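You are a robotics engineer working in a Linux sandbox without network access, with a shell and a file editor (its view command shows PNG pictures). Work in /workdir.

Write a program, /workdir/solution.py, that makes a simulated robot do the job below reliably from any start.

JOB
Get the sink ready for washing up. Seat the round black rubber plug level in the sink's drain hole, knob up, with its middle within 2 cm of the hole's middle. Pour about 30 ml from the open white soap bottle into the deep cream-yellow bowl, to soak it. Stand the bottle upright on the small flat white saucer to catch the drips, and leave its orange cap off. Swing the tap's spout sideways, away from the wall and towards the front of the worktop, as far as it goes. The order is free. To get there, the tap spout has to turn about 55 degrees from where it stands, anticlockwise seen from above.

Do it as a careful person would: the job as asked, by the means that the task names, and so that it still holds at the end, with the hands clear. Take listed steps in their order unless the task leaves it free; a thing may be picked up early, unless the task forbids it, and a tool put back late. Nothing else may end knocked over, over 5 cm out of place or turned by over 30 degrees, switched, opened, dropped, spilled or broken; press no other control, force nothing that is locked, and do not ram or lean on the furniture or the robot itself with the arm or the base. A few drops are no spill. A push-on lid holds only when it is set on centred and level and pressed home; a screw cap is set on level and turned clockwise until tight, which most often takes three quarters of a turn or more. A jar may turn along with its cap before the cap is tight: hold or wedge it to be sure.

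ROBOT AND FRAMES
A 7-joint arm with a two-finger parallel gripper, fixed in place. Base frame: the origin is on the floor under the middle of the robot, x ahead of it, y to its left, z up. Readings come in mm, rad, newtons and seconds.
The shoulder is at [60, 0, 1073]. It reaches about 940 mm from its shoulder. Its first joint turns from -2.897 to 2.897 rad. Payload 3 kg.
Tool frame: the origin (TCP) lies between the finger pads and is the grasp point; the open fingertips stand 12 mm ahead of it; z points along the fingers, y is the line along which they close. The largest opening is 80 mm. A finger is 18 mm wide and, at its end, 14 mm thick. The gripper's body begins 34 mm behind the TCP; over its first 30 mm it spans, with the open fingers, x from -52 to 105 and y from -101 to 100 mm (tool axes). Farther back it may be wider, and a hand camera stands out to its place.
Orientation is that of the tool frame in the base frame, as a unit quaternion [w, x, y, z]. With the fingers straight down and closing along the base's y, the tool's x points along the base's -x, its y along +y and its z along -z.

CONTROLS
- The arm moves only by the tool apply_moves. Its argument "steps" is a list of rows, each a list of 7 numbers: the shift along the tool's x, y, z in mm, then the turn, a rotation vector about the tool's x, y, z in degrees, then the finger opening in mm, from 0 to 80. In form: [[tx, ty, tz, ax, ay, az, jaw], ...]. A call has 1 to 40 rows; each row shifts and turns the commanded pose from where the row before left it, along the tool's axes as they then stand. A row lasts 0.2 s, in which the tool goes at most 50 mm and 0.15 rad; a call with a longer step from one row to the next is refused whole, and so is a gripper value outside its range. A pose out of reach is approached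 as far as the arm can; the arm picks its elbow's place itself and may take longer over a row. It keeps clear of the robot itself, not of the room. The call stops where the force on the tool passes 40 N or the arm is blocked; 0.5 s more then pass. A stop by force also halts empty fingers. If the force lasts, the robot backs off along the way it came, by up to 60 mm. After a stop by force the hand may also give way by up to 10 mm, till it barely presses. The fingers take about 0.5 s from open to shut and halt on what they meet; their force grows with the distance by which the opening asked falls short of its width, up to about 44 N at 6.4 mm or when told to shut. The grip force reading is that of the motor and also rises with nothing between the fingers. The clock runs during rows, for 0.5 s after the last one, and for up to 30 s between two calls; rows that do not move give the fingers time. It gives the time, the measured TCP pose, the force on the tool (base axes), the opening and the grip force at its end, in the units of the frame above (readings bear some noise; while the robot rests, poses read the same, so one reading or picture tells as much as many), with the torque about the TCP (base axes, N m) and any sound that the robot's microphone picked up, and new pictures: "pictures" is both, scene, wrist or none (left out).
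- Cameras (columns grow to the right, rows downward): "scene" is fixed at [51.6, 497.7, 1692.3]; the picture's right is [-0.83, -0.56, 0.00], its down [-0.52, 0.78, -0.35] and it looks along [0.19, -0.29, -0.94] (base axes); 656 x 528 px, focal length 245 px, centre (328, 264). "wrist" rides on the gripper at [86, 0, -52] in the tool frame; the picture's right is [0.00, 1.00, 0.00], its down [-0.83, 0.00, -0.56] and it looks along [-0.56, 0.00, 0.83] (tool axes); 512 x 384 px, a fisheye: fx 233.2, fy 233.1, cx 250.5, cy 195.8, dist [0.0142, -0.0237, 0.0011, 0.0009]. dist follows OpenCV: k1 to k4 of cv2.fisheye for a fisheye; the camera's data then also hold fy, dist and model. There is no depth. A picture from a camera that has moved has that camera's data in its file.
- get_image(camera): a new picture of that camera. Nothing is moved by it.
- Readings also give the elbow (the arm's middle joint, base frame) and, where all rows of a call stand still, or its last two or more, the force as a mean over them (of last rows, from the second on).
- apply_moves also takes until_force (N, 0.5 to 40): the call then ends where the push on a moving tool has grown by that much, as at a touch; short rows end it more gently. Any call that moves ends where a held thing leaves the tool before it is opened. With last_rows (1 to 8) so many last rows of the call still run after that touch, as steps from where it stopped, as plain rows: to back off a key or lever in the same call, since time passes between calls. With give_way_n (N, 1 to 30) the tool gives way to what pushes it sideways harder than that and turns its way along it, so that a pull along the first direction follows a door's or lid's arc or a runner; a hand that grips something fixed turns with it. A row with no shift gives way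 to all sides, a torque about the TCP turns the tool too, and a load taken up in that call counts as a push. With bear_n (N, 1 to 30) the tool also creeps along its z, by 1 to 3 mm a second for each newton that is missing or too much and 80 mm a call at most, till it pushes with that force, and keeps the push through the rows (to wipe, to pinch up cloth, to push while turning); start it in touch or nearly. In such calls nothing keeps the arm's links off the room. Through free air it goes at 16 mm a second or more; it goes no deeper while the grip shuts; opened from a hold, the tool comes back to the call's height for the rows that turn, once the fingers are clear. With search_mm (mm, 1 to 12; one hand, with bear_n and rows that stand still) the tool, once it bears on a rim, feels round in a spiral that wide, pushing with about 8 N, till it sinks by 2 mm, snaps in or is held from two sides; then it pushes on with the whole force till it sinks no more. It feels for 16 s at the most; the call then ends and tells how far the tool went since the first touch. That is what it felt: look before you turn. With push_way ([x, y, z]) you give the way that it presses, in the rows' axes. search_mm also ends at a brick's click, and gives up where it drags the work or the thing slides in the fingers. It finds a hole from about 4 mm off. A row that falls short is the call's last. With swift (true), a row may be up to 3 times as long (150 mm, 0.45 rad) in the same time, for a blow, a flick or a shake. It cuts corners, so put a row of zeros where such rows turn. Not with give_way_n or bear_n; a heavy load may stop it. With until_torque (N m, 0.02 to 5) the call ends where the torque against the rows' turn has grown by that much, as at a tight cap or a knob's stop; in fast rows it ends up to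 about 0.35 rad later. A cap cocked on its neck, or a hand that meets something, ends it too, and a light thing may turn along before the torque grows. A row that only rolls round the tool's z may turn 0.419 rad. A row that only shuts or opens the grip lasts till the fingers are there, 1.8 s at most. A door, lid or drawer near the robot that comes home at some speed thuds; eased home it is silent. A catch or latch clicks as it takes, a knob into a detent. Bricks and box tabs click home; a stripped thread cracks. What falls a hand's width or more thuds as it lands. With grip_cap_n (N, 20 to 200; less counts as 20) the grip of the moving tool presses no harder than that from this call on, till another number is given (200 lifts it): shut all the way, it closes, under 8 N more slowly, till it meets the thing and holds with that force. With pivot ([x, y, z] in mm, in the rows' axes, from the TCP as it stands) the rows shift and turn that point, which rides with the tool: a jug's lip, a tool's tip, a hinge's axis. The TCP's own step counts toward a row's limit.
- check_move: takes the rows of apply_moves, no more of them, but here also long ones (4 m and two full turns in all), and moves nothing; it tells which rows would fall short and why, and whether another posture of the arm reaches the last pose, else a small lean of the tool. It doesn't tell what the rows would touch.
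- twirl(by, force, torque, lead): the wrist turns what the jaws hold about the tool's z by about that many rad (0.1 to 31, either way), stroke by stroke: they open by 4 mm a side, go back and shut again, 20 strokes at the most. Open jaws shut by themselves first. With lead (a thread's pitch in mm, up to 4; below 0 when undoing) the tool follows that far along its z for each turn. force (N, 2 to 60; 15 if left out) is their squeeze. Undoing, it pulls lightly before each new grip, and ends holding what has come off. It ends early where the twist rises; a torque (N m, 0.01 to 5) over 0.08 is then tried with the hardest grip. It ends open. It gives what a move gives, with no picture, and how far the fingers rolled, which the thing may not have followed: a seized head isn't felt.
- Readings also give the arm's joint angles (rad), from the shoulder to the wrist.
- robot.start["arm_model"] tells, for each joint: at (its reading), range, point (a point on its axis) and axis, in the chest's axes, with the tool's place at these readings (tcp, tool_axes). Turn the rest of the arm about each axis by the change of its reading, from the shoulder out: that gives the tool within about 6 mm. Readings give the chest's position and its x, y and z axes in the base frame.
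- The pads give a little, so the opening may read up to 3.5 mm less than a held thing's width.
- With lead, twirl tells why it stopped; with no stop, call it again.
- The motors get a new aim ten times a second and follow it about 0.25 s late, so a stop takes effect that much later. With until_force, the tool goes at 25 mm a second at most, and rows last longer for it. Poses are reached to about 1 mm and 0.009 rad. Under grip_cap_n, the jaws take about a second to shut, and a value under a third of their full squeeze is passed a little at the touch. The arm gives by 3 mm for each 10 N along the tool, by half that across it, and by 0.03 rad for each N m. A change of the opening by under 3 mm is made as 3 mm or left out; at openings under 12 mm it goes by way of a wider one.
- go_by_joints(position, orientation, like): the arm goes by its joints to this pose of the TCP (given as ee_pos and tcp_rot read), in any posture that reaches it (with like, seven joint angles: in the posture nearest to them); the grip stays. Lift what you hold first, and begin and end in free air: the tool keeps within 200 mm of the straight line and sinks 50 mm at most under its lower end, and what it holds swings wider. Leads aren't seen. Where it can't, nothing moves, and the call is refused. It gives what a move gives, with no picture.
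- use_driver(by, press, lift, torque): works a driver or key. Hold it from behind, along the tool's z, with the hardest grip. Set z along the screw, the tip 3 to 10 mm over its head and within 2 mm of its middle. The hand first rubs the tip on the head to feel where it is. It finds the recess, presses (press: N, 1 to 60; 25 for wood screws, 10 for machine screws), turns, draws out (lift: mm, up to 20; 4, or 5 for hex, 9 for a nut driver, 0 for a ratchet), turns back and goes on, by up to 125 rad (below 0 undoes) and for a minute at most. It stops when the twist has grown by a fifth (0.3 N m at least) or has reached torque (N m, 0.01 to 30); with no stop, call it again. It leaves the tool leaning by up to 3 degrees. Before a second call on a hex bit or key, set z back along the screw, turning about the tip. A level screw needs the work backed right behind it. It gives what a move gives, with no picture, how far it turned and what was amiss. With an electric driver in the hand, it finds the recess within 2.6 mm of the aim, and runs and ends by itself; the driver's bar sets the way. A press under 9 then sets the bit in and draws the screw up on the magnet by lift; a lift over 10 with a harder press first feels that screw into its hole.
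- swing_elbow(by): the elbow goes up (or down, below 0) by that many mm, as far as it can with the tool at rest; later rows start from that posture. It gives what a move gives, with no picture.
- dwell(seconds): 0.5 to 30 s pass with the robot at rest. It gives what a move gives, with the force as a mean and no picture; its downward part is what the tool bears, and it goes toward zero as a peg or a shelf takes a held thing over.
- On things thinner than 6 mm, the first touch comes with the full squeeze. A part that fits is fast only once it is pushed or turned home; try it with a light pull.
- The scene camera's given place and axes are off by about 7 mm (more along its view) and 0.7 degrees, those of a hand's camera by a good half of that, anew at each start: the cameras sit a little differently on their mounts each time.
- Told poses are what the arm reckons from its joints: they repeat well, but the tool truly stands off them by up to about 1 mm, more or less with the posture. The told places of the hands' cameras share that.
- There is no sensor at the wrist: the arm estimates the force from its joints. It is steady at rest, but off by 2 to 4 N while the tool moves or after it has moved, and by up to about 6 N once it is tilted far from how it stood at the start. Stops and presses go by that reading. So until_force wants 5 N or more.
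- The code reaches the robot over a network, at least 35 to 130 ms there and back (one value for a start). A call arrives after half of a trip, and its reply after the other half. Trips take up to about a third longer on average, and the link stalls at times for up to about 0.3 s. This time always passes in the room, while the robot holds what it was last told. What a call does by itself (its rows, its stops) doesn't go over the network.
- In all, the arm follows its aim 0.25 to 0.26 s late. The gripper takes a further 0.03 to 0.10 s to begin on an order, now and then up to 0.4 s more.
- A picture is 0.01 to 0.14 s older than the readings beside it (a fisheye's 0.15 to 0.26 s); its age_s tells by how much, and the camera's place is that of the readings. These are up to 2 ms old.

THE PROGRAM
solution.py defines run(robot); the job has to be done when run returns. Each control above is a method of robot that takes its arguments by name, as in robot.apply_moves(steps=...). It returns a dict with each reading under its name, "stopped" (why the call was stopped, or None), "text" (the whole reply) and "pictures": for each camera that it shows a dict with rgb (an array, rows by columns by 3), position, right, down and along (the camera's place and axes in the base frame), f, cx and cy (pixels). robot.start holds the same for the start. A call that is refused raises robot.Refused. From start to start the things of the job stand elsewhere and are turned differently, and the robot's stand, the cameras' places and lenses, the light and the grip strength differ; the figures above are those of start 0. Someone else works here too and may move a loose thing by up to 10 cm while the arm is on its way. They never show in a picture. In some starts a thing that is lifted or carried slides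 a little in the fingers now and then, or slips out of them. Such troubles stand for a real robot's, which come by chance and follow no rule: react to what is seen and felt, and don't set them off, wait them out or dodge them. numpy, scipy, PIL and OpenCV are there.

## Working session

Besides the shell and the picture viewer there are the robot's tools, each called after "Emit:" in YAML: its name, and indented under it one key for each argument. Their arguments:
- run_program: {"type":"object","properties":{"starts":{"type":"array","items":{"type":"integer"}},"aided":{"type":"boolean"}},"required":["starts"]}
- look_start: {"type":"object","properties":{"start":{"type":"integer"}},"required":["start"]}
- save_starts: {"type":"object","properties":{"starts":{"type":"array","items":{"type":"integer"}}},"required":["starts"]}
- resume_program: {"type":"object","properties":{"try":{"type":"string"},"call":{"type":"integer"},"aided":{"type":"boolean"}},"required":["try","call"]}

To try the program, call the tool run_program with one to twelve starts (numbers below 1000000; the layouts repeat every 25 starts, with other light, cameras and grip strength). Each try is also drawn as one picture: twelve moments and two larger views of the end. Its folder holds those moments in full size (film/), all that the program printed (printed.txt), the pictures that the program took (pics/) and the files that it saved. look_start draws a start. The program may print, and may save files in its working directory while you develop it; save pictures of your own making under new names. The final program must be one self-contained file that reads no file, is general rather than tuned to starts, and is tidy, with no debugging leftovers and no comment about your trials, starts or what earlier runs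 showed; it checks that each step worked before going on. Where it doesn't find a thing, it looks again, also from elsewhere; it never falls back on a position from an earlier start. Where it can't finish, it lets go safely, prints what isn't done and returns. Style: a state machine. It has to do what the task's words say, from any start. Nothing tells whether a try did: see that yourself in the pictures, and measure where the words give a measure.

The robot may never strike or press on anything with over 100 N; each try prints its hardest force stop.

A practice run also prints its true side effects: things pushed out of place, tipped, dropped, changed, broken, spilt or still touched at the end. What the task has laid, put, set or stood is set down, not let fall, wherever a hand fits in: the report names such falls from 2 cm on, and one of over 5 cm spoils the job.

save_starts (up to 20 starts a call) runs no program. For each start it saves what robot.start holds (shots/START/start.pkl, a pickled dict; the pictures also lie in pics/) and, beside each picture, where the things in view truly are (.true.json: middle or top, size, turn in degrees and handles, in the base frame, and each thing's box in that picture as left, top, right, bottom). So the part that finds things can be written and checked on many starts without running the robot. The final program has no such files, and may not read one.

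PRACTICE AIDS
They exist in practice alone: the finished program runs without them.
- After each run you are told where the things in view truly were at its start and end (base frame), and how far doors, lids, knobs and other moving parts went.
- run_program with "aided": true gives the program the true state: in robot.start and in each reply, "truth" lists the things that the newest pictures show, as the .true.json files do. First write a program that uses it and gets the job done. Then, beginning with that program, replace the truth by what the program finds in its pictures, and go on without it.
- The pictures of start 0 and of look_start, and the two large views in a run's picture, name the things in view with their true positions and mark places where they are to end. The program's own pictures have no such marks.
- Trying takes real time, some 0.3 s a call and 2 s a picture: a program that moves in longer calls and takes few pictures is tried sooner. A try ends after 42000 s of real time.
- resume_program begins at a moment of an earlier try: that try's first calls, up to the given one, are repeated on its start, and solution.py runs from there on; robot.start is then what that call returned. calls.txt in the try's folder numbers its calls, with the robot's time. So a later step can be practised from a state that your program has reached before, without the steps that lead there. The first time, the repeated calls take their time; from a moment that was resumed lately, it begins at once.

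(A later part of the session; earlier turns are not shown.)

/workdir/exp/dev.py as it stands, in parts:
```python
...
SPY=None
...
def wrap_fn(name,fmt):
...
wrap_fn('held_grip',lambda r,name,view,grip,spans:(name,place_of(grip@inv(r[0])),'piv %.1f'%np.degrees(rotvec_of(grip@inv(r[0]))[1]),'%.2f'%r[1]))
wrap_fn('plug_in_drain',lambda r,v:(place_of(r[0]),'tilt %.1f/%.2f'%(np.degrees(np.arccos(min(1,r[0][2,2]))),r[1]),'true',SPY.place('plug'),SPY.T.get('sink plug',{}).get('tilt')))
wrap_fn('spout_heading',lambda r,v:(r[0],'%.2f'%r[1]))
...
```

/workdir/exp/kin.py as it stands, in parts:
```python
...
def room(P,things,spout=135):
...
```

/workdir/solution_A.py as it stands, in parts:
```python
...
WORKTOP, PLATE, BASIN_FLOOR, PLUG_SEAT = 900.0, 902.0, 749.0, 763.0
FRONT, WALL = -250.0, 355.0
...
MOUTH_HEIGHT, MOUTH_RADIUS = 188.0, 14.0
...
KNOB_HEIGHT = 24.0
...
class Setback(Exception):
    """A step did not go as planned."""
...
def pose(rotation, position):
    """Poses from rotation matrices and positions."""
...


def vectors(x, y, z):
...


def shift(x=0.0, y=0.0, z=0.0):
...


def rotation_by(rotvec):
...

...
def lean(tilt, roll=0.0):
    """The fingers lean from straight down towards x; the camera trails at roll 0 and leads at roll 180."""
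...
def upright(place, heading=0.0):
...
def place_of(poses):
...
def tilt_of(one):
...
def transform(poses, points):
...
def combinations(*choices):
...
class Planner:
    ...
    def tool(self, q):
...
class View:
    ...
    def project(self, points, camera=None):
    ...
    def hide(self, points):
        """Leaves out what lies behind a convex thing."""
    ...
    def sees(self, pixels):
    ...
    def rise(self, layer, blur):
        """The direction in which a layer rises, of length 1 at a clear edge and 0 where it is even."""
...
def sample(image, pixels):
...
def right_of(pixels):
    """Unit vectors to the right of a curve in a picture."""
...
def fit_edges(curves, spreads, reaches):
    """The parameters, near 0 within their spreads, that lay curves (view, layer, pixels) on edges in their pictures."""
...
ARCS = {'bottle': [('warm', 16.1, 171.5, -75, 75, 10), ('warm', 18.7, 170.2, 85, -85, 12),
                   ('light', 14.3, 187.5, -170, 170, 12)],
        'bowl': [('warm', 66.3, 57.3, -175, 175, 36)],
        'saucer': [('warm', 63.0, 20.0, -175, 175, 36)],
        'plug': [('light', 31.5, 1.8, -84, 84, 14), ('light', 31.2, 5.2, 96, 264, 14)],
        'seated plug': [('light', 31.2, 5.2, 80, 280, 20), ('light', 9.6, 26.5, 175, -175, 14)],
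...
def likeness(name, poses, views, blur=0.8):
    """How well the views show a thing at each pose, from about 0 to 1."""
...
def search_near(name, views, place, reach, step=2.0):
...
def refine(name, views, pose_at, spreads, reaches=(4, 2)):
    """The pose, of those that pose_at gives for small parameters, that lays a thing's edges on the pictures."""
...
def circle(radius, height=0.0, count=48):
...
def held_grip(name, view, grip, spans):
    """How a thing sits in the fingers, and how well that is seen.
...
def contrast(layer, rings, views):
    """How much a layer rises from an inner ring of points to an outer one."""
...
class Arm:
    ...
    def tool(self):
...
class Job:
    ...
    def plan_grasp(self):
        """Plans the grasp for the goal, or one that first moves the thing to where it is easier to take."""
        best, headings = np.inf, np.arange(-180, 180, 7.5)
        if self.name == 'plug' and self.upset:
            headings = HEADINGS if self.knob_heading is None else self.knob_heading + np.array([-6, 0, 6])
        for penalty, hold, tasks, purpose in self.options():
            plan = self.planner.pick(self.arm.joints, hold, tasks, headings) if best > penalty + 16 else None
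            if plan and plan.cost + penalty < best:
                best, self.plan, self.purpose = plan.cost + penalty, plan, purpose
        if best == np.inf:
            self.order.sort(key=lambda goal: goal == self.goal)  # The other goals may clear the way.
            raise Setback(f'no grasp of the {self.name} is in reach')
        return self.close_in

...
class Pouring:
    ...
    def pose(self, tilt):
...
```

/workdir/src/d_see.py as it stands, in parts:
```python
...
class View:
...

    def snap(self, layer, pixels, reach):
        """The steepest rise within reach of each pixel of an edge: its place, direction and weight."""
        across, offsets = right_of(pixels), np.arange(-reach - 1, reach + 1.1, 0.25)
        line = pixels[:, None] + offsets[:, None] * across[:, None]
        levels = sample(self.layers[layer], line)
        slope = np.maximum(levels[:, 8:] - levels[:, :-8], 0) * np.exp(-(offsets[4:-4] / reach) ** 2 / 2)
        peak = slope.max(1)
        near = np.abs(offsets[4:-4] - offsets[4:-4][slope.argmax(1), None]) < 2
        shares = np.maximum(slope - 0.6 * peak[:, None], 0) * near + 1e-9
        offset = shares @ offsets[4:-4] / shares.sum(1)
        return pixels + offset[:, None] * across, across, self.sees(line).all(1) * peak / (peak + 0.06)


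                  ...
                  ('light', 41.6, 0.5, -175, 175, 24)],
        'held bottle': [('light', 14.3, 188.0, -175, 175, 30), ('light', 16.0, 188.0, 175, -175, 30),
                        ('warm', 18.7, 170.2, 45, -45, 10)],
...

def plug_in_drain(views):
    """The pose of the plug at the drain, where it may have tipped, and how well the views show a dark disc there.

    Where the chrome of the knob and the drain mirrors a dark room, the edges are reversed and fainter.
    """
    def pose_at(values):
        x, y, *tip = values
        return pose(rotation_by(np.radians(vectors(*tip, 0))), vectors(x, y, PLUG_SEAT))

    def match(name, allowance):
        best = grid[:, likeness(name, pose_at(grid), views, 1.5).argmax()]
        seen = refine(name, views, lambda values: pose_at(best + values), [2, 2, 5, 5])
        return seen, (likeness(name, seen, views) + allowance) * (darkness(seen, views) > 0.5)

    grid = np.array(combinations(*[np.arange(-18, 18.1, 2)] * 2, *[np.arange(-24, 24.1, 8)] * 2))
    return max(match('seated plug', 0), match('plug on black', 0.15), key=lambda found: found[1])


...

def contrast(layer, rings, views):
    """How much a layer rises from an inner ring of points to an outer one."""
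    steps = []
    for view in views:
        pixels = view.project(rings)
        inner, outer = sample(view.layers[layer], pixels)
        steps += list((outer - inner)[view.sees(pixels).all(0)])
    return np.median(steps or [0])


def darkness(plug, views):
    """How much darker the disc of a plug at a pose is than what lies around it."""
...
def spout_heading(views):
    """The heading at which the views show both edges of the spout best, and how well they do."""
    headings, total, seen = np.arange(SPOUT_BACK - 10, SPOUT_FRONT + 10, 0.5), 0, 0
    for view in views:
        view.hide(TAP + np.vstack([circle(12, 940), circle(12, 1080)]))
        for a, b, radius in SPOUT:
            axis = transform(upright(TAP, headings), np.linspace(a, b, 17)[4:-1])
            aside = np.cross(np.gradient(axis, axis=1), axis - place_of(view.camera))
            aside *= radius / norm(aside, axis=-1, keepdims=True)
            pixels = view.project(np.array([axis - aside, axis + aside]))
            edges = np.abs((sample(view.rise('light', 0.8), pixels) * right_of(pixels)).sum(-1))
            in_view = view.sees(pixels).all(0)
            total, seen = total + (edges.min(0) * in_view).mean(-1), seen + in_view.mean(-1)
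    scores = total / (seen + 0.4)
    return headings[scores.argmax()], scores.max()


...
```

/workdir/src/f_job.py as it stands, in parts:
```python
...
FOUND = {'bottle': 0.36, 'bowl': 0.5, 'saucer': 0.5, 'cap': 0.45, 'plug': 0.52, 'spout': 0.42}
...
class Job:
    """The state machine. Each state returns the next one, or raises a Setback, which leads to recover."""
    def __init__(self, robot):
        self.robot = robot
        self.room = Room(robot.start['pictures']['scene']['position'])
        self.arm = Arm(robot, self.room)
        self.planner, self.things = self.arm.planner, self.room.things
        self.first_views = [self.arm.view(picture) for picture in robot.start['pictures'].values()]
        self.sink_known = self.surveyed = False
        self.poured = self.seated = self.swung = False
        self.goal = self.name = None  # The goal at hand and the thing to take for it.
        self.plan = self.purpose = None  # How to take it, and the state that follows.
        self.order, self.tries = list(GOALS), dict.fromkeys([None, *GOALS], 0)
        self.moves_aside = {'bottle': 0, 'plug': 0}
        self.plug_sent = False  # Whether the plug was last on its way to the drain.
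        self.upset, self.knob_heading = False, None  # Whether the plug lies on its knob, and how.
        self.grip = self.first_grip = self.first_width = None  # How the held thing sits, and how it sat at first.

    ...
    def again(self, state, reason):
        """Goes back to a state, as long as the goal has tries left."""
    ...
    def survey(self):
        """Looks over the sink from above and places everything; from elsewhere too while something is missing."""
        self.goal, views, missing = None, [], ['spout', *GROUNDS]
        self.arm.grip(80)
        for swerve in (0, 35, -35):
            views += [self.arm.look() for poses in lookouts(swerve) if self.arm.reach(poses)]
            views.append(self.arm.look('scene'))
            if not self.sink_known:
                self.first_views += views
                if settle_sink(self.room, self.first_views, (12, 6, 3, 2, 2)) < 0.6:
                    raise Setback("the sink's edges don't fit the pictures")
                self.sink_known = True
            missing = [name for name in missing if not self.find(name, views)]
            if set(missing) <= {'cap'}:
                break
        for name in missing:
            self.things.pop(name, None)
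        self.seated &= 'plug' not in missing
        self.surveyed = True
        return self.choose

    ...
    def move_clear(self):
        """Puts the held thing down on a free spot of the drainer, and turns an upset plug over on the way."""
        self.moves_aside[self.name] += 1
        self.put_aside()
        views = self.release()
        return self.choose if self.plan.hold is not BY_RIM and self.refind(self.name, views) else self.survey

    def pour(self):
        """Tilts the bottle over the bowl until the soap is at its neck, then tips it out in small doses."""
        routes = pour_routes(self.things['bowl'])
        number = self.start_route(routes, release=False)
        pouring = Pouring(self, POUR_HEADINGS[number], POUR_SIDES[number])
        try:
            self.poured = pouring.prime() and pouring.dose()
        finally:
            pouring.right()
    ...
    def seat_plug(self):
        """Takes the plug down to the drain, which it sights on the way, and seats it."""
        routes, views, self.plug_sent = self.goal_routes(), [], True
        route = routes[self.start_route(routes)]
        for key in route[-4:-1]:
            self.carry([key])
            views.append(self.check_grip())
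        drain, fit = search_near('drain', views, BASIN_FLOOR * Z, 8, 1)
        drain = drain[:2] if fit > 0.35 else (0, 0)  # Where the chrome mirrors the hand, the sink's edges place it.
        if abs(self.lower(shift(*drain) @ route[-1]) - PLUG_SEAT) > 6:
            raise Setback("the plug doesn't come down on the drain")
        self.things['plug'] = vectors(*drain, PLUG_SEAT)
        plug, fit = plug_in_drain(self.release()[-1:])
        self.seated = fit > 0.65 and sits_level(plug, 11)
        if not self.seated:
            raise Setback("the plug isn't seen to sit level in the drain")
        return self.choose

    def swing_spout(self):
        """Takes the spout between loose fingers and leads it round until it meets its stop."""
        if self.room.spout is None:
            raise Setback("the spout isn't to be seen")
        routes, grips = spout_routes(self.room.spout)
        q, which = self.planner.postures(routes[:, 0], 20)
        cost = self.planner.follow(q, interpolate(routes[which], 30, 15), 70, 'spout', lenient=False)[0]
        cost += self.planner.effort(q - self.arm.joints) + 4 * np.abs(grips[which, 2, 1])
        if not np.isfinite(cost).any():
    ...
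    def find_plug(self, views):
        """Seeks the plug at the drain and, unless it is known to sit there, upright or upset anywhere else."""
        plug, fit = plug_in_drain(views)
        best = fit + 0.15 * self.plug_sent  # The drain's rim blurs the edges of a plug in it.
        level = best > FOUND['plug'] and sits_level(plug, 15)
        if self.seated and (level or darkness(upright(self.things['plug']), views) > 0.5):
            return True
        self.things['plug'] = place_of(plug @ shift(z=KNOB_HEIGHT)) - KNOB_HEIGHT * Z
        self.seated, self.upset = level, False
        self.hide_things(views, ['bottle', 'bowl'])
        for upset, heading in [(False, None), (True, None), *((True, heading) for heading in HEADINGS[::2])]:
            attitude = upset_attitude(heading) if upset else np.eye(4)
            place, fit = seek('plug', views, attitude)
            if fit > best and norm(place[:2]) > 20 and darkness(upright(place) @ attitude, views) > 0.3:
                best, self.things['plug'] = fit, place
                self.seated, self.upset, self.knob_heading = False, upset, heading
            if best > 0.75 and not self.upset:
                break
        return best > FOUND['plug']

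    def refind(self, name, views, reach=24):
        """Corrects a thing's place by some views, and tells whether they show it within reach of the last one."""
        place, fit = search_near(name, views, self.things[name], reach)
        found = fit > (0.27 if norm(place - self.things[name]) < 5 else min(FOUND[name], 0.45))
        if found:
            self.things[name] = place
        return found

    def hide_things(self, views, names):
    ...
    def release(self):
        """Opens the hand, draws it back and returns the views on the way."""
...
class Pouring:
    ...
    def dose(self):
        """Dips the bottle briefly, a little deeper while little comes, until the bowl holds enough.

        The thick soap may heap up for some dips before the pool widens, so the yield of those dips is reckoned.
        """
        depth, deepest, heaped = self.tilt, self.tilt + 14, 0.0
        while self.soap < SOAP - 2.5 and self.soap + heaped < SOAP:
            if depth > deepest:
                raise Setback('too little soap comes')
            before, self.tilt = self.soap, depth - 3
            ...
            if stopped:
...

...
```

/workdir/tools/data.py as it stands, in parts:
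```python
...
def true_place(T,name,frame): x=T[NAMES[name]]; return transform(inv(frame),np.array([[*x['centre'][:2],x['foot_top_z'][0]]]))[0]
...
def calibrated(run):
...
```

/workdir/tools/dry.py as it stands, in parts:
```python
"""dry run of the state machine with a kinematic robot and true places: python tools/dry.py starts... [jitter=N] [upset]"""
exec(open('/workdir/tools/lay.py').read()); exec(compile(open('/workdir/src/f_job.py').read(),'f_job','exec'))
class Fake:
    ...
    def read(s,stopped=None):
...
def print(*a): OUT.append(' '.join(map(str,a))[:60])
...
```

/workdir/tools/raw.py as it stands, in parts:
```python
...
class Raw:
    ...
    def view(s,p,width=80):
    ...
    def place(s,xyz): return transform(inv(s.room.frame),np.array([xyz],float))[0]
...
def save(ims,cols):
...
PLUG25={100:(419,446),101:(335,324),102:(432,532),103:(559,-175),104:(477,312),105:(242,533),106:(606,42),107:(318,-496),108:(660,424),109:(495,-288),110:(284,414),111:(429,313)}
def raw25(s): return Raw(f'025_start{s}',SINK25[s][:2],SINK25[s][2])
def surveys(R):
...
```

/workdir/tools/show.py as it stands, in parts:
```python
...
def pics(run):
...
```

```bash
cd /workdir && export OMP_NUM_THREADS=1 OPENBLAS_NUM_THREADS=1 && rm view/a.png && python - <<'E'
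exec(open('/workdir/tools/raw.py').read())
ims=[]
def put(v,t):
    px=v.project(t+circle(60)); c=px.mean(0); size=int(np.ptp(px,axis=0).max())+2
    im=(255*(v.lens['rgb'][...,::-1]/255)**0.6).astype('u1')
    im=cv2.resize(cv2.getRectSubPix(im,(size,size),(float(c[0]),float(c[1]))),(220,220),interpolation=cv2.INTER_CUBIC)
    p,f=search_near('plug',[v],t,4,1); cv2.putText(im,'%d %.2f'%(v.p['n'],f),(3,16),0,.55,(0,255,0),2); ims.append(im)
C=raw25(110); t=C.place((284,414,902))
for n in (3,8,15,17): put(C.view(n),t)
B=raw25(102); t=B.place((432,532,902))
for n in (3,): put(B.view(B.pics[2]),t)
t=np.array([-47.5,-300.6,902])
for n in (245,256,258,283,286,289,292,295,297,305,311): put(B.view(n,44),t)
R=calibrated('023_start35'); P=[p for p in R.pics if p['tag']=='close_in' and p['name']=='plug'][:4]; S=[p for p in R.pics if p['tag']=='survey'][:4]
for p in S+P: put(R.view(p),true_place(p['T'],'plug',R.room.frame))
save(ims,8)
E
```

```text
(no output)
```

View /workdir/view/a.png

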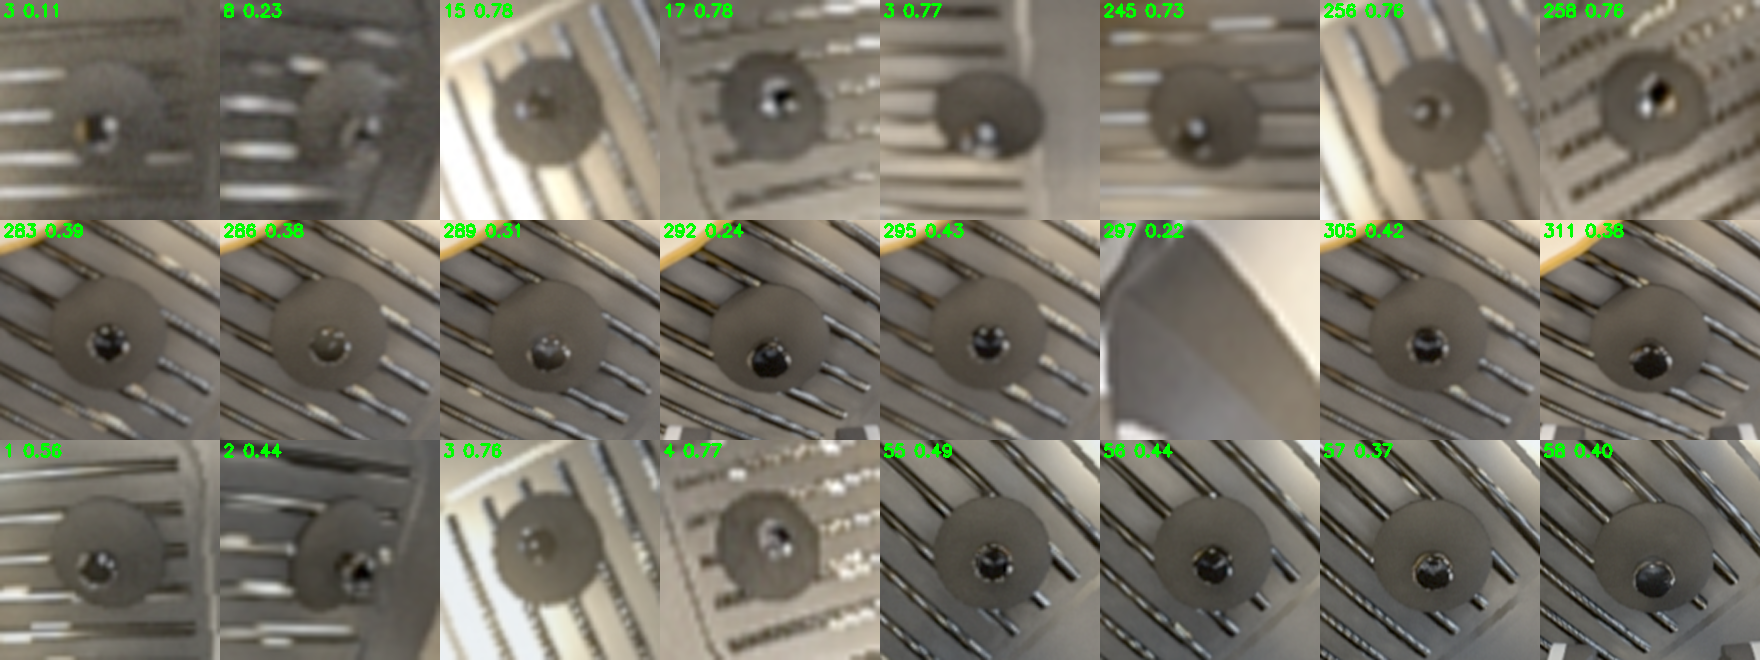

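```bash
cd /workdir && export OMP_NUM_THREADS=1 OPENBLAS_NUM_THREADS=1 && cat > /tmp/w12.py <<'E'
exec(open('/workdir/tools/raw.py').read())
near=[];far=[]
B=raw25(102); t=np.array([-47.5,-300.6,902])
for n in (283,286,289,292,295,305,308,311): near.append((B.view(n,44),t))
far.append(([B.view(n) for n in (245,250,256,258)],t))
C=raw25(110); t=C.place((284,414,902))
for g in surveys(C)[:2]: far.append(([C.view(p) for p in g],t))
for run in ('023_start35','022_start35'):
    R=calibrated(run); P=[p for p in R.pics if p['tag']=='close_in' and p['name']=='plug'][:4]; S=[p for p in R.pics if p['tag']=='survey'][:4]
    near+=[(R.view(p),true_place(p['T'],'plug',R.room.frame)) for p in P]
far.append(([R.view(p) for p in S],true_place(S[-1]['T'],'plug',R.room.frame)))
def false(name,V,t,lo,hi):
    P=vectors(*combinations(np.arange(lo[0],hi[0],3.),np.arange(lo[1],hi[1],3.),[902.])); P=P[norm(P-t,axis=1)>14]
    s=np.concatenate([likeness(name,upright(p),V) for p in np.array_split(P,len(P)//4000+1)]); return s.max()
D=ARCS['plug']; K=lambda r,n,s=1,h=26.5:[('light',r,h,-175*s,175*s,n)]
for label,arcs in (('disc',D),('d+k',D+K(8.4,14)),('d+k28',D+K(8.4,28)),('d+kk',D+K(8.2,14)+K(10.6,14,-1,25))):
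    ARCS['x']=arcs; o=[]
    for v,t in near:
        p,f=search_near('x',[v],t,24); o.append((f,norm(p-t),false('x',[v],t,t-130,t+130)))
    o=np.array(o); print(label,'near fit',(o[:,0]*100).round().astype(int),'err',o[:,1].round(1),'false',(o[:,2]*100).round().astype(int))
    for V,t in far:
        print('   far',*['%.2f/%.2f'%(search_near('x',W,t,6)[1],false('x',W,t,(FRONT,-690),(270,-170))) for W in (V,V[-2:])],end='')
    print()
E
python /tmp/w12.py
```

```text
disc near fit [39 38 31 24 43 42 27 37 49 43 37 40 59 50 46 49] err [1.3 1.2 1.2 1.  1.5 1.4 1.4 1.2 1.3 1.6 1.5 1.5 1.8 1.8 1.8 2. ] false [46 41 38 43 47 41 39 42 38 40 39 34 37 38 40 36]
   far 0.68/0.51 0.80/0.62   far 0.47/0.46 0.82/0.48   far 0.45/0.46 0.82/0.65   far 0.63/0.48 0.81/0.47
d+k near fit [39 42 34 36 48 52 39 38 55 45 43 48 54 47 46 56] err [1.6 1.3 1.2 0.9 2.  1.5 1.4 1.2 1.3 1.9 1.6 2.  1.9 1.7 1.8 2.1] false [41 34 41 36 40 34 41 36 34 32 37 35 32 32 40 35]
   far 0.62/0.36 0.70/0.52   far 0.43/0.41 0.66/0.44   far 0.40/0.41 0.62/0.47   far 0.61/0.40 0.65/0.44
d+k28 near fit [36 41 33 41 49 53 46 36 58 46 42 50 50 47 45 57] err [1.8 1.2 1.1 0.9 2.2 1.5 1.3 1.2 1.3 2.  1.7 2.  1.9 1.8 1.9 2.1] false [37 37 44 36 40 36 45 36 36 38 42 39 33 36 45 38]
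   far 0.59/0.35 0.64/0.47   far 0.41/0.43 0.59/0.48   far 0.38/0.40 0.53/0.46   far 0.60/0.42 0.58/0.45
d+kk near fit [33 36 21 23 37 42 26 28 48 26 35 40 41 37 30 44] err [1.3 1.2 1.3 1.2 1.6 1.3 1.4 1.3 1.4 1.7 1.6 1.8 1.8 1.7 1.8 2. ] false [22 22 25 23 24 23 25 22 21 19 22 24 22 19 23 26]
   far 0.44/0.26 0.51/0.32   far 0.34/0.26 0.50/0.26   far 0.35/0.23 0.54/0.34   far 0.42/0.23 0.54/0.28
```

```bash
cd /workdir && export OMP_NUM_THREADS=1 OPENBLAS_NUM_THREADS=1 && cat > /tmp/w13.py <<'E'
exec(open('/workdir/tools/raw.py').read())
HP=np.vstack([circle(33), circle(33, 6)])
def pid(name,views):
    def pose_at(values):
        x, y, *tip = values
        return pose(rotation_by(np.radians(vectors(*tip, 0))), vectors(x, y, PLUG_SEAT))
    grid = np.array(combinations(*[np.arange(-18, 18.1, 2)] * 2, *[np.arange(-24, 24.1, 8)] * 2))
    best = grid[:, likeness(name, pose_at(grid), views, 1.5).argmax()]
    seen = refine(name, views, lambda values: pose_at(best + values), [2, 2, 5, 5])
    return seen,likeness(name, seen, views)
def descr(name,V,d):
    s,f=pid(name,V); return 'knob %.1f foot %.1f t%.0f f%.2f'%(norm(place_of(s@shift(z=26))[:2]-d[:2]),norm(place_of(s)[:2]-d[:2]),tilt_of(s),f)
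def case(tag,D,close,after,black):
    for v in D: v.hide(place_of(inv(v.room.frame)@v.tool)-24*Z+HP)
    if black:
        r=fit_edges(lambda x:[(v,'light',v.project(BASIN_FLOOR*Z+(*x[:2],.5)+circle(41+x[2],0,40))) for v in D],np.array([5,5,3.]),(6,3,2)); print('free fit',r)
        ARCS['bd']=[('light',41.0,.5,-175,175,36)]
    d,f=search_near('bd' if black else 'drain',D,BASIN_FLOOR*Z,8,1); n='plug on black' if black else 'seated plug'
    if black: print('   drain',d,f)
    return (descr(n,close,d),descr(n,after,d))
if sys.argv[1]=='black':
    B=raw25(102); print(102,case(102,[B.view(n,20) for n in (327,330,334)],[B.view(346,44)],[B.view(n) for n in (356,360,365,367)],1))
for run in sys.argv[2:]:
    R=calibrated(run); k=[i for i,p in enumerate(R.pics) if p['tag']=='seat_plug']
    if not k: continue
    j=k[0]
    while j+1 in k: j+=1
    S=[p for p in R.pics[j:] if p['tag']=='survey'][:4]
    if R.pics[j]['width']<30: continue
    print(run[-2:],*case(run,[R.view(p) for p in R.pics[j-5:j-2]],[R.view(R.pics[j])],[R.view(p) for p in S],run[-2:]=='35'),sep=' | ',flush=True)
E
(python /tmp/w13.py black 022_start35 023_start35 $(cd runs; ls -d 020* | grep -v 35) > /tmp/a.txt 2>&1 &  python /tmp/w13.py n $(cd runs; ls -d 021* 022* | grep -v 35) > /tmp/b.txt 2>&1; wait); cat /tmp/a.txt /tmp/b.txt | sed 's/knob /k/g; s/foot /ft/g'
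```

```text
free fit [ 1.2  2.3 -1.7]
   drain [  2.5   1.2 749. ] 0.7361413716973259
102 ('k5.4 ft8.0 t7 f0.49', 'k7.5 ft5.3 t9 f0.34')
free fit [-0.9 -1.7 -0.2]
   drain [ -1.1  -1.8 749. ] 0.8531701752080769
35 | k1.8 ft4.3 t7 f0.61 | k1.2 ft4.7 t8 f0.46
free fit [-1.2 -1.4 -0.3]
   drain [ -1.4  -1.5 749. ] 0.855800547266908
35 | k3.3 ft3.4 t1 f0.58 | k7.4 ft5.8 t6 f0.31
25 | k0.6 ft0.9 t3 f0.81 | k3.6 ft0.9 t6 f0.53
27 | k2.1 ft0.8 t5 f0.82 | k3.6 ft4.3 t7 f0.63
28 | k2.2 ft1.0 t3 f0.80 | k4.2 ft2.9 t5 f0.68
31 | k4.4 ft2.2 t5 f0.74 | k3.5 ft3.5 t1 f0.51
32 | k0.8 ft1.0 t3 f0.80 | k2.5 ft1.6 t4 f0.78
33 | k3.3 ft2.9 t1 f0.80 | k4.0 ft2.5 t5 f0.59
34 | k11.0 ft7.3 t9 f0.52 | k17.8 ft5.7 t29 f0.69
37 | k1.9 ft1.6 t1 f0.81 | k3.3 ft2.4 t3 f0.62
40 | k1.7 ft1.2 t1 f0.81 | k2.7 ft2.8 t2 f0.72
42 | k0.7 ft1.1 t1 f0.82 | k1.9 ft2.1 t8 f0.66
44 | k4.1 ft1.8 t5 f0.82 | k3.7 ft3.1 t3 f0.66
26 | k2.3 ft1.8 t1 f0.81 | k5.2 ft3.5 t4 f0.55
29 | k1.7 ft1.2 t1 f0.82 | k4.1 ft3.2 t3 f0.52
30 | k0.6 ft0.8 t2 f0.81 | k2.8 ft2.7 t4 f0.55
33 | k2.9 ft2.3 t2 f0.81 | k2.6 ft3.0 t1 f0.61
34 | k2.4 ft0.3 t6 f0.76 | k2.0 ft2.0 t1 f0.71
36 | k0.3 ft0.7 t1 f0.82 | k4.2 ft3.4 t3 f0.57
38 | k1.3 ft0.6 t3 f0.82 | k0.8 ft3.3 t9 f0.59
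39 | k0.9 ft0.2 t2 f0.80 | k3.8 ft2.5 t3 f0.47
41 | k2.4 ft1.5 t3 f0.78 | k4.3 ft3.1 t4 f0.67
43 | k1.9 ft0.8 t4 f0.81 | k1.0 ft3.8 t7 f0.63
44 | k3.0 ft2.1 t2 f0.80 | k4.9 ft3.6 t4 f0.69
36 | k2.0 ft1.6 t1 f0.81 | k3.5 ft3.0 t4 f0.54
39 | k1.3 ft1.0 t1 f0.80 | k3.3 ft2.3 t3 f0.48
45 | k1.7 ft0.8 t5 f0.78 | k2.5 ft5.7 t10 f0.57
46 | k1.6 ft0.3 t3 f0.81 | k2.2 ft4.4 t7 f0.58
47 | k2.4 ft0.8 t4 f0.75 | k3.2 ft1.3 t6 f0.67
48 | k1.2 ft1.0 t2 f0.81 | k4.8 ft2.2 t6 f0.60
49 | k1.5 ft1.3 t1 f0.82 | k3.5 ft2.7 t6 f0.60
50 | k0.6 ft0.8 t3 f0.81 | k2.6 ft1.5 t8 f0.60
51 | k0.6 ft0.8 t1 f0.81 | k2.9 ft1.5 t8 f0.59
52 | k0.8 ft0.6 t1 f0.82 | k3.6 ft1.5 t6 f0.57
53 | k1.7 ft1.1 t1 f0.80 | k2.1 ft1.7 t4 f0.72
```

```bash
cd /workdir && export OMP_NUM_THREADS=1 OPENBLAS_NUM_THREADS=1 && cat > /tmp/w14.py <<'E'
exec(open('/workdir/tools/raw.py').read())
def knob(views,blur=0.8):
    places=vectors(*combinations(*[np.arange(-22,22.1,1)]*2),PLUG_SEAT+26); total=0; seen=0
    for view in views:
        px=view.project(places[:,None,None]+np.array([circle(r,0,32) for r in (8.5,10,15,17)]))
        e=np.abs((sample(view.rise('light',blur),px)*right_of(px)).sum(-1)); m=view.sees(px).all(1)
        total=total+((e[:,:2].max(1)-e[:,2:].mean(1))*m).mean(-1); seen=seen+m.mean(-1)
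    s=total/(seen+0.2); k=s.argmax(); return places[k],s[k],s[norm(places-places[k],axis=1)>7].max()
def d(V,t):
    p,f,g=knob(V); return '%s %.2f/%.2f'%((p-t)[:2].round().astype(int),f,g)
def lighter(V): return '%.2f'%contrast('light',np.array([circle(22,768),circle(38,750)]),V)
if sys.argv[1]=='black':
    B=raw25(102); t=B.place((223,679,749)); G=[[343],[346],[343,346],[356,360,365,367],[356],[p['n'] for p in surveys(B)[0]]]
    print(102,*[d([B.view(n,44) for n in g],t)+' L'+lighter([B.view(n,44) for n in g]) for g in G],sep=' | ')
    C=raw25(110); V=[C.view(p) for p in surveys(C)[0]]; print(110,d(V,C.place((153,679,749))),lighter(V))
for run in sys.argv[2:]:
    R=calibrated(run); k=[i for i,p in enumerate(R.pics) if p['tag']=='seat_plug']
    if not k: continue
    j=k[0]
    while j+1 in k: j+=1
    S=[p for p in R.pics[j:] if p['tag']=='survey'][:4]; E=[p for p in R.pics if p['tag']=='survey'][:4]
    if R.pics[j]['width']<30: continue
    t=transform(inv(R.room.frame)@R.frame,np.array([[0,0,749.]]))[0]
    G=[[R.pics[j-1]],[R.pics[j]],R.pics[j-1:j+1],S,S[:1],E] if run[-2:]=='35' else [[R.pics[j]],R.pics[j-1:j+1],S]
    print(run[-2:],*[d([R.view(p) for p in g],t)+(' L'+lighter([R.view(p) for p in g]) if run[-2:]=='35' else '') for g in G],sep=' | ',flush=True)
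E
(python /tmp/w14.py black 022_start35 023_start35 $(cd runs; ls -d 020* | grep -v 35) > /tmp/a.txt 2>&1 &  python /tmp/w14.py n $(cd runs; ls -d 022* | grep -v 35) > /tmp/b.txt 2>&1; wait); cat /tmp/a.txt /tmp/b.txt
```

```text
102 | [16 -2] 0.37/0.31 L0.12 | [21 -3] 0.39/0.28 L0.08 | [16 -2] 0.36/0.27 L0.09 | [-6  5] 0.20/0.20 L0.11 | [14 12] 0.31/0.30 L0.12 | [ 13 -22] 0.17/0.15 L0.55
110 [ 10 -20] 0.16/0.14 0.46
35 | [ 3 -1] 0.56/0.28 L-0.11 | [0 0] 0.47/0.31 L-0.40 | [ 1 -1] 0.53/0.29 L-0.26 | [7 1] 0.21/0.16 L0.04 | [16  5] 0.32/0.31 L-0.12 | [ -8 -22] 0.18/0.15 L0.18
35 | [3 2] 0.58/0.33 L-0.05 | [0 2] 0.52/0.31 L-0.56 | [1 1] 0.59/0.33 L-0.30 | [8 4] 0.20/0.19 L0.05 | [ 16 -13] 0.29/0.27 L-0.19 | [ -9 -21] 0.17/0.17 L0.22
25 | [-1 -1] 0.59/0.34 | [ 1 -1] 0.61/0.30 | [-4 -4] 0.24/0.21
27 | [0 0] 0.58/0.36 | [ 2 -1] 0.61/0.32 | [1 1] 0.27/0.18
28 | [ 1 -2] 0.39/0.37 | [-1  1] 0.43/0.33 | [-3 -2] 0.25/0.20
31 | [4 0] 0.41/0.34 | [-1  1] 0.47/0.31 | [ 14 -14] 0.22/0.17
32 | [1 0] 0.52/0.29 | [ 0 -2] 0.55/0.26 | [-1 -3] 0.28/0.21
33 | [5 1] 0.37/0.35 | [0 4] 0.43/0.31 | [20 -4] 0.20/0.19
34 | [-23 -10] 0.37/0.36 | [-15  -5] 0.41/0.36 | [-17 -13] 0.19/0.17
37 | [ 3 -1] 0.37/0.33 | [2 0] 0.40/0.31 | [1 0] 0.21/0.19
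40 | [4 0] 0.40/0.34 | [-1  3] 0.43/0.31 | [ 0 -1] 0.26/0.17
42 | [0 0] 0.52/0.32 | [0 0] 0.57/0.29 | [-2 -3] 0.28/0.20
44 | [-4  4] 0.40/0.39 | [-3  5] 0.46/0.32 | [-4  4] 0.18/0.18
36 | [-2  3] 0.42/0.38 | [-1  2] 0.47/0.33 | [ 11 -16] 0.23/0.21
39 | [ 4 -1] 0.48/0.31 | [2 1] 0.49/0.26 | [-10  11] 0.21/0.20
45 | [2 1] 0.65/0.33 | [3 1] 0.69/0.28 | [0 1] 0.29/0.19
46 | [-1 -1] 0.58/0.35 | [3 0] 0.62/0.33 | [18 -6] 0.23/0.22
47 | [5 0] 0.41/0.30 | [0 3] 0.43/0.31 | [ 1 -2] 0.25/0.24
48 | [ 1 -3] 0.39/0.37 | [-4  0] 0.43/0.34 | [ 15 -12] 0.23/0.22
49 | [ 0 -2] 0.39/0.38 | [ 0 -1] 0.47/0.31 | [-2 -4] 0.21/0.17
50 | [-1 -1] 0.58/0.33 | [ 1 -1] 0.62/0.28 | [-3 -2] 0.30/0.21
51 | [-2 -3] 0.53/0.36 | [ 0 -1] 0.55/0.32 | [-2 -3] 0.24/0.19
52 | [ 4 -2] 0.42/0.30 | [0 1] 0.47/0.27 | [-1 -4] 0.28/0.21
53 | [ 3 -2] 0.37/0.33 | [-1  2] 0.43/0.30 | [15  7] 0.20/0.20
```

```bash
cd /workdir && export OMP_NUM_THREADS=1 OPENBLAS_NUM_THREADS=1 && cat > /tmp/w15.py <<'E'
exec(open('/workdir/tools/raw.py').read())
def wall(v,b,side,offs):
    angle,height=combinations(np.radians(side+offs),np.arange(166,185,2))
    return sample(v.layers['warm'],v.project(transform(b,vectors(MOUTH_RADIUS*np.cos(angle),MOUTH_RADIUS*np.sin(angle),height))))
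def seq(VB):
    A=[];Rl=[]
    for v,b in VB:
        side=np.degrees(np.arctan2(-b[2,1],-b[2,0])); low=np.percentile(wall(v,b,side,np.arange(-24,25,6)),15)
        A.append(low); Rl.append(low-np.percentile(wall(v,b,side,np.r_[-80:-55:6,56:81:6]),30))
    return 'abs '+' '.join('%d'%(100*(a-A[0])) for a in A[1:])+' | rel '+' '.join('%d'%(100*(a-Rl[0])) for a in Rl[1:])
for run in sys.argv[1:]:
    if run=='108':
        R=raw25(108); g=shift(z=110)@lean(70,180); VB=[]
        for n in (56,60,64,67,89):
            v=R.view(n,58); gr=held_grip('bottle',v,g,[(0,0),(-4.5,4.5),(-27,3),(-24,18)])[0]; VB.append((v,inv(R.room.frame)@v.tool@inv(gr)))
        print(run,[round(tilt_of(b)) for v,b in VB],seq(VB)); continue
    R=calibrated(run); n=sum('neck_warmth' in l for l in open(f'/workdir/runs/{run}/log.txt'))
    P=[(p,inv(R.room.frame)@p['tool']@inv(p['grip'])) for p in R.pics if p['tag']=='pour' and p['cam']=='wrist']; P=[x for x in P if tilt_of(x[1])>40][:n]
    if len(P)>2: print(run[-2:],seq([(R.view(p),b) for p,b in P[:4]+P[4:][-4:]]),flush=True)
E
(python /tmp/w15.py 108 $(cd runs; ls -d 020*) > /tmp/a.txt 2>&1 &  python /tmp/w15.py $(cd runs; ls -d 022*) > /tmp/b.txt 2>&1; wait); cat /tmp/a.txt /tmp/b.txt
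```

```text
108 [55, 67, 64, 65, 69] abs -29 -28 -29 -29 | rel -28 -29 -27 -28
25 abs -4 -2 -2 0 0 0 -57 | rel -3 -2 -2 0 0 0 -56
27 abs 0 0 -2 1 1 1 -66 | rel 0 0 0 1 2 3 -63
28 abs -4 -7 -8 -8 -9 -9 -42 | rel -1 -2 -3 -4 -4 -4 -37
31 abs -4 -10 -9 -8 -8 -24 -97 | rel -2 -5 -3 0 -1 -17 -88
32 abs 0 0 0 0 0 0 -39 | rel 4 8 9 9 8 7 -32
33 abs -5 -2 1 6 6 4 -45 | rel -4 0 3 7 7 5 -43
34 abs 2 2 3 9 7 7 -35 | rel 7 8 12 3 1 3 21
35 abs -2 -5 -2 0 1 -3 -78 | rel -4 -7 -4 0 0 -4 -74
37 abs -6 -6 -5 -3 -2 -4 -72 | rel -2 -3 -2 -1 0 -2 -71
40 abs 2 6 7 8 7 7 -32 | rel 2 4 4 5 4 4 -35
42 abs 1 -2 0 5 5 -16 -62 | rel 0 -4 -2 5 6 -16 -63
44 abs 4 2 0 0 2 -21 -74 | rel 3 2 0 1 3 -21 -74
35 abs -2 1 0 5 6 6 -65 | rel -4 -4 -5 0 2 4 -65
36 abs -16 -15 -15 -14 -13 -13 -45 | rel -6 11 -3 -1 2 -3 -35
39 abs -1 -26 -13 -8 -4 -3 -58 | rel 1 -21 -8 -3 0 0 -53
45 abs 3 5 6 6 3 -20 -38 | rel 3 7 11 15 12 -14 -31
46 abs -1 -6 -5 -4 -4 -4 -55 | rel -1 -3 -1 0 0 0 -51
47 abs -3 -3 -3 -2 -1 -2 -67 | rel -1 0 0 1 2 1 -64
48 abs 0 1 0 0 -1 -1 -22 | rel 2 5 5 6 5 6 -15
49 abs 7 7 6 8 9 -3 -48 | rel 7 8 7 10 10 -1 -46
50 abs -3 -5 -4 -3 -2 -4 -65 | rel 1 -2 1 2 2 1 -60
51 abs 4 -2 -2 -3 -3 0 -25 | rel 7 1 2 0 3 5 -21
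52 abs 3 -6 -2 0 0 -6 -47 | rel 2 -5 -1 1 0 -2 -44
53 abs -2 -3 -3 -5 -4 -2 -25 | rel -3 -5 -4 -5 -5 -2 -23
```

```bash
cd /workdir && export OMP_NUM_THREADS=1 OPENBLAS_NUM_THREADS=1 && cp -r src src_A && python - <<'E'
p='src/d_see.py'; s=open(p).read()
def rep(a,b):
    global s
    assert s.count(a)==1,a; s=s.replace(a,b)
rep("""        'held bottle': [(""","""        'black drain': [('light', 41.0, 0.5, -175, 175, 36)],
        'held bottle': [(""")
old=s[s.index("def plug_in_drain(views):"):s.index("def contrast(")]
rep(old,'''def chrome_is_black(views):
    """Whether the chrome mirrors a dark room. The edges of the drain's slots and of the knob are then reversed."""
    return contrast('light', np.array([circle(36, BASIN_FLOOR), circle(50, BASIN_FLOOR)]), views) > 0.65


def plug_in_drain(views, black):
    """The pose of the plug at the drain, where it may have tipped, and how well the views show a dark disc there."""
    def pose_at(values):
        x, y, *tip = values
        return pose(rotation_by(np.radians(vectors(*tip, 0))), vectors(x, y, PLUG_SEAT))

    name, allowance = ('plug on black', 0.1) if black else ('seated plug', 0)
    grid = np.array(combinations(*[np.arange(-18, 18.1, 2)] * 2, *[np.arange(-24, 24.1, 8)] * 2))
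    best = grid[:, likeness(name, pose_at(grid), views, 1.5).argmax()]
    seen = refine(name, views, lambda values: pose_at(best + values), [2, 2, 5, 5])
    return seen, (likeness(name, seen, views) + allowance) * (darkness(seen, views) > 0.5)


def knob_at_drain(views):
    """Where close views show the knob of the plug at the drain: a sharp ring, light or dark, on smooth rubber."""
    places, scores = vectors(*combinations(*[np.arange(-22, 23)] * 2), PLUG_SEAT + 26), 0
    rings = np.array([circle(radius, count=32) for radius in (8.5, 10, 15, 17)])
    for view in views:
        pixels = view.project(places[:, None, None] + rings)
        edges = view.sharpness(pixels)
        scores += ((edges[:, :2].max(1) - edges[:, 2:].mean(1)) * view.sees(pixels).all(1)).mean(-1)
    return places[scores.argmax(), :2]


''')
rep("""    def snap(self, layer, pixels, reach):""","""    def sharpness(self, pixels):
        \"\"\"How clearly the light changes across a curve at each of its pixels, either way.\"\"\"
        return np.abs((sample(self.rise('light', 0.8), pixels) * right_of(pixels)).sum(-1))

    def snap(self, layer, pixels, reach):""")
rep("""            edges = np.abs((sample(view.rise('light', 0.8), pixels) * right_of(pixels)).sum(-1))
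            in_view = view.sees(pixels).all(0)
""","""            edges, in_view = view.sharpness(pixels), view.sees(pixels).all(0)
""")
open(p,'w').write(s)
p='src/f_job.py'; s=open(p).read()
rep("        self.sink_known = self.surveyed = False\n","        self.sink_known = self.surveyed = self.black_chrome = False\n")
rep("                self.sink_known = True\n","                self.sink_known, self.black_chrome = True, chrome_is_black(views)\n")
rep("search_near('drain', views, BASIN_FLOOR * Z, 8, 1)","search_near('black drain' if self.black_chrome else 'drain', views, BASIN_FLOOR * Z, 8, 1)")
old=s[s.index("        plug, fit = plug_in_drain(self.release()[-1:])"):s.index("    def swing_spout(self):")]
rep(old,'''        views = self.release()
        if darkness(upright(self.things['plug']), views) < 0.5:
            raise Setback("the plug isn't seen in the drain")
        knob = knob_at_drain(views)
        self.seated = norm(knob - drain) < 8.5
        if self.seated:
            return self.choose
        self.things['plug'] = vectors(*knob, PLUG_SEAT - 4)
        return self.again(self.plan_grasp, 'the plug has tipped in the drain')

''')
old=s[s.index("        plug, fit = plug_in_drain(views)"):s.index("        for upset, heading in [(False, None)")]
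rep(old,'''        if self.seated and darkness(upright(self.things['plug']), views) > 0.4:
            return True
        plug, fit = plug_in_drain(views, self.black_chrome)
        best = fit + 0.15 * self.plug_sent  # The drain's rim blurs the edges of a plug in it.
        self.things['plug'] = place_of(plug @ shift(z=KNOB_HEIGHT)) - KNOB_HEIGHT * Z
        self.seated, self.upset = best > FOUND['plug'] and norm(self.things['plug'][:2]) < 9, False
        self.hide_things(views, ['bottle', 'bowl'])
        if self.black_chrome:  # Seen from the front, the steel is then as dark as the rubber.
            views = views[-2:]
''')
rep("found = fit > (0.27 if","found = fit > (0.2 if")
rep("depth, deepest, heaped = self.tilt, self.tilt + 14, 0.0","depth, deepest, heaped = self.tilt, max(self.tilt + 14, 98), 0.0")
open(p,'w').write(s)
p='exp/dev.py'; s=open(p).read()
rep("wrap_fn('plug_in_drain',lambda r,v:","wrap_fn('knob_at_drain',lambda r,v:(r,'true',SPY.place('plug'),SPY.T.get('sink plug',{}).get('tilt')))\nwrap_fn('chrome_is_black',lambda r,v:(r,))\nwrap_fn('plug_in_drain',lambda r,v,b:")
open(p,'w').write(s)
E
grep -n "plug_in_drain\|sits_level" tools/dry.py src/*.py | cut -c1-170
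cat > /tmp/w16.py <<'E'
exec(open('/workdir/tools/raw.py').read()); exec(compile(open('/workdir/src/f_job.py').read(),'f_job','exec'))
HP=np.vstack([circle(33), circle(33, 6)])
def close(D,C,black):
    for v in D: v.hide(place_of(inv(v.room.frame)@v.tool)-24*Z+HP)
    d,f=search_near('black drain' if black else 'drain',D,BASIN_FLOOR*Z,8,1); d=d[:2] if f>.35 else np.zeros(2)
    return 'k%.1f d%.1f'%(norm(knob_at_drain(C)-d),darkness(upright(vectors(*d,PLUG_SEAT)),C))
def fp(V,black,sent):
    j=Job.__new__(Job); j.things={}; j.seated=False; j.black_chrome=black; j.plug_sent=sent; ok=j.find_plug(V); return ok,j.things['plug'].round(),j.seated,j.upset
o=[]
for run in sys.argv[1:]:
    if run.isdigit():
        R=raw25(int(run)); V=[R.view(p) for p in surveys(R)[0]]; black=chrome_is_black(V)
        if black: print(run,'first',fp(V,black,False),fp(V,black,True),'true',R.place((*PLUG25[int(run)],902)).round())
        z=[R.place(p['position']) for p in R.pics]; k=[i for i in range(len(z)) if R.pics[i]['cam']=='wrist' and z[i][2]<875 and norm(z[i][:2])<110]
        if run=='110' or not k: continue
        j=k[0]; o.append(run+' '+close([R.view(p,20) for p in R.pics[j-3:j]],[R.view(p,44) for p in R.pics[j+1:j+3]],black)); continue
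    R=calibrated(run); k=[i for i,p in enumerate(R.pics) if p['tag']=='seat_plug']; V=[R.view(p) for p in R.pics if p['tag']=='survey'][:4]; black=chrome_is_black(V)
    if black: print(run,'first',fp(V,black,False))
    if not k: continue
    j=k[0]
    while j+1 in k: j+=1
    if R.pics[j]['width']<30: continue
    if black or run=='020_start34': print(run,'after',fp([R.view(p) for p in R.pics[j:] if p['tag']=='survey'][:4],black,True))
    o.append(run[-2:]+' '+close([R.view(p) for p in R.pics[j-5:j-2]],[R.view(p) for p in R.pics[j-1:j+1]],black))
print(' | '.join(o))
E
(python /tmp/w16.py $(seq 100 111) 023_start35 $(cd runs; ls -d 020*) > /tmp/a.txt 2>&1 &  python /tmp/w16.py $(cd runs; ls -d 017* 021* 022*) > /tmp/b.txt 2>&1; wait); cat /tmp/a.txt /tmp/b.txt
```

```text
tools/dry.py:55:held_grip=lambda n,v,g,s:(g,1); plug_in_drain=lambda v:(upright((0,0,763.)),1); search=lambda *a:(np.zeros(3),1)
src/d_see.py:289:def plug_in_drain(views, black):
src/f_job.py:304:        plug, fit = plug_in_drain(views, self.black_chrome)
102 first (np.True_, array([  44., -251.,  902.]), False, False) (np.True_, array([  44., -251.,  902.]), False, False) true [  43. -249.  902.]
110 first (np.True_, array([ -94., -279.,  902.]), False, False) (np.True_, array([ -94., -279.,  902.]), False, False) true [ -94. -278.  902.]
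023_start35 first (np.True_, array([ -94., -279.,  902.]), False, False)
023_start35 after (np.True_, array([ -48., -465.,  902.]), False, True)
020_start34 after (np.True_, array([-15.,  -6., 760.]), np.False_, False)
020_start35 first (np.True_, array([ -94., -279.,  902.]), False, False)
100 k2.2 d1.4 | 101 k6.3 d1.3 | 102 k11.6 d1.4 | 103 k5.2 d1.4 | 104 k4.3 d1.2 | 105 k4.3 d1.3 | 106 k2.8 d1.3 | 108 k3.9 d1.4 | 111 k4.0 d1.2 | 35 k2.9 d1.4 | 25 k2.3 d1.4 | 27 k2.5 d1.3 | 28 k2.2 d1.2 | 31 k4.1 d1.1 | 32 k2.0 d1.2 | 33 k5.6 d1.2 | 34 k15.5 d1.4 | 37 k0.7 d1.2 | 40 k4.1 d1.2 | 42 k1.7 d1.6 | 44 k5.5 d1.3
021_start35 first (np.True_, array([ -94., -280.,  902.]), False, False)
022_start35 first (np.True_, array([ -94., -280.,  902.]), False, False)
022_start35 after (np.True_, array([ -0.,  -1., 763.]), np.True_, False)
t1 k1.6 d1.5 | 11 k0.9 d1.2 | 13 k5.3 d1.2 | 14 k1.1 d1.3 | 16 k1.2 d1.2 | 19 k3.9 d1.2 | 20 k4.9 d1.2 | 22 k3.5 d1.2 | 23 k4.8 d1.3 | 24 k0.9 d1.2 | t4 k5.0 d1.2 | t5 k3.0 d1.2 | 26 k3.7 d1.2 | 29 k0.7 d1.2 | 30 k2.3 d1.5 | 33 k4.9 d1.2 | 34 k0.1 d1.5 | 36 k1.6 d1.3 | 38 k1.7 d1.4 | 39 k0.7 d1.2 | 41 k5.3 d1.2 | 43 k2.6 d1.4 | 44 k2.4 d1.3 | 35 k2.2 d1.4 | 36 k3.4 d1.3 | 39 k1.2 d1.2 | 45 k2.4 d1.4 | 46 k3.8 d1.4 | 47 k4.3 d1.1 | 48 k3.5 d1.2 | 49 k1.4 d1.3 | 50 k1.0 d1.4 | 51 k0.7 d1.4 | 52 k2.5 d1.2 | 53 k3.8 d1.2
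```

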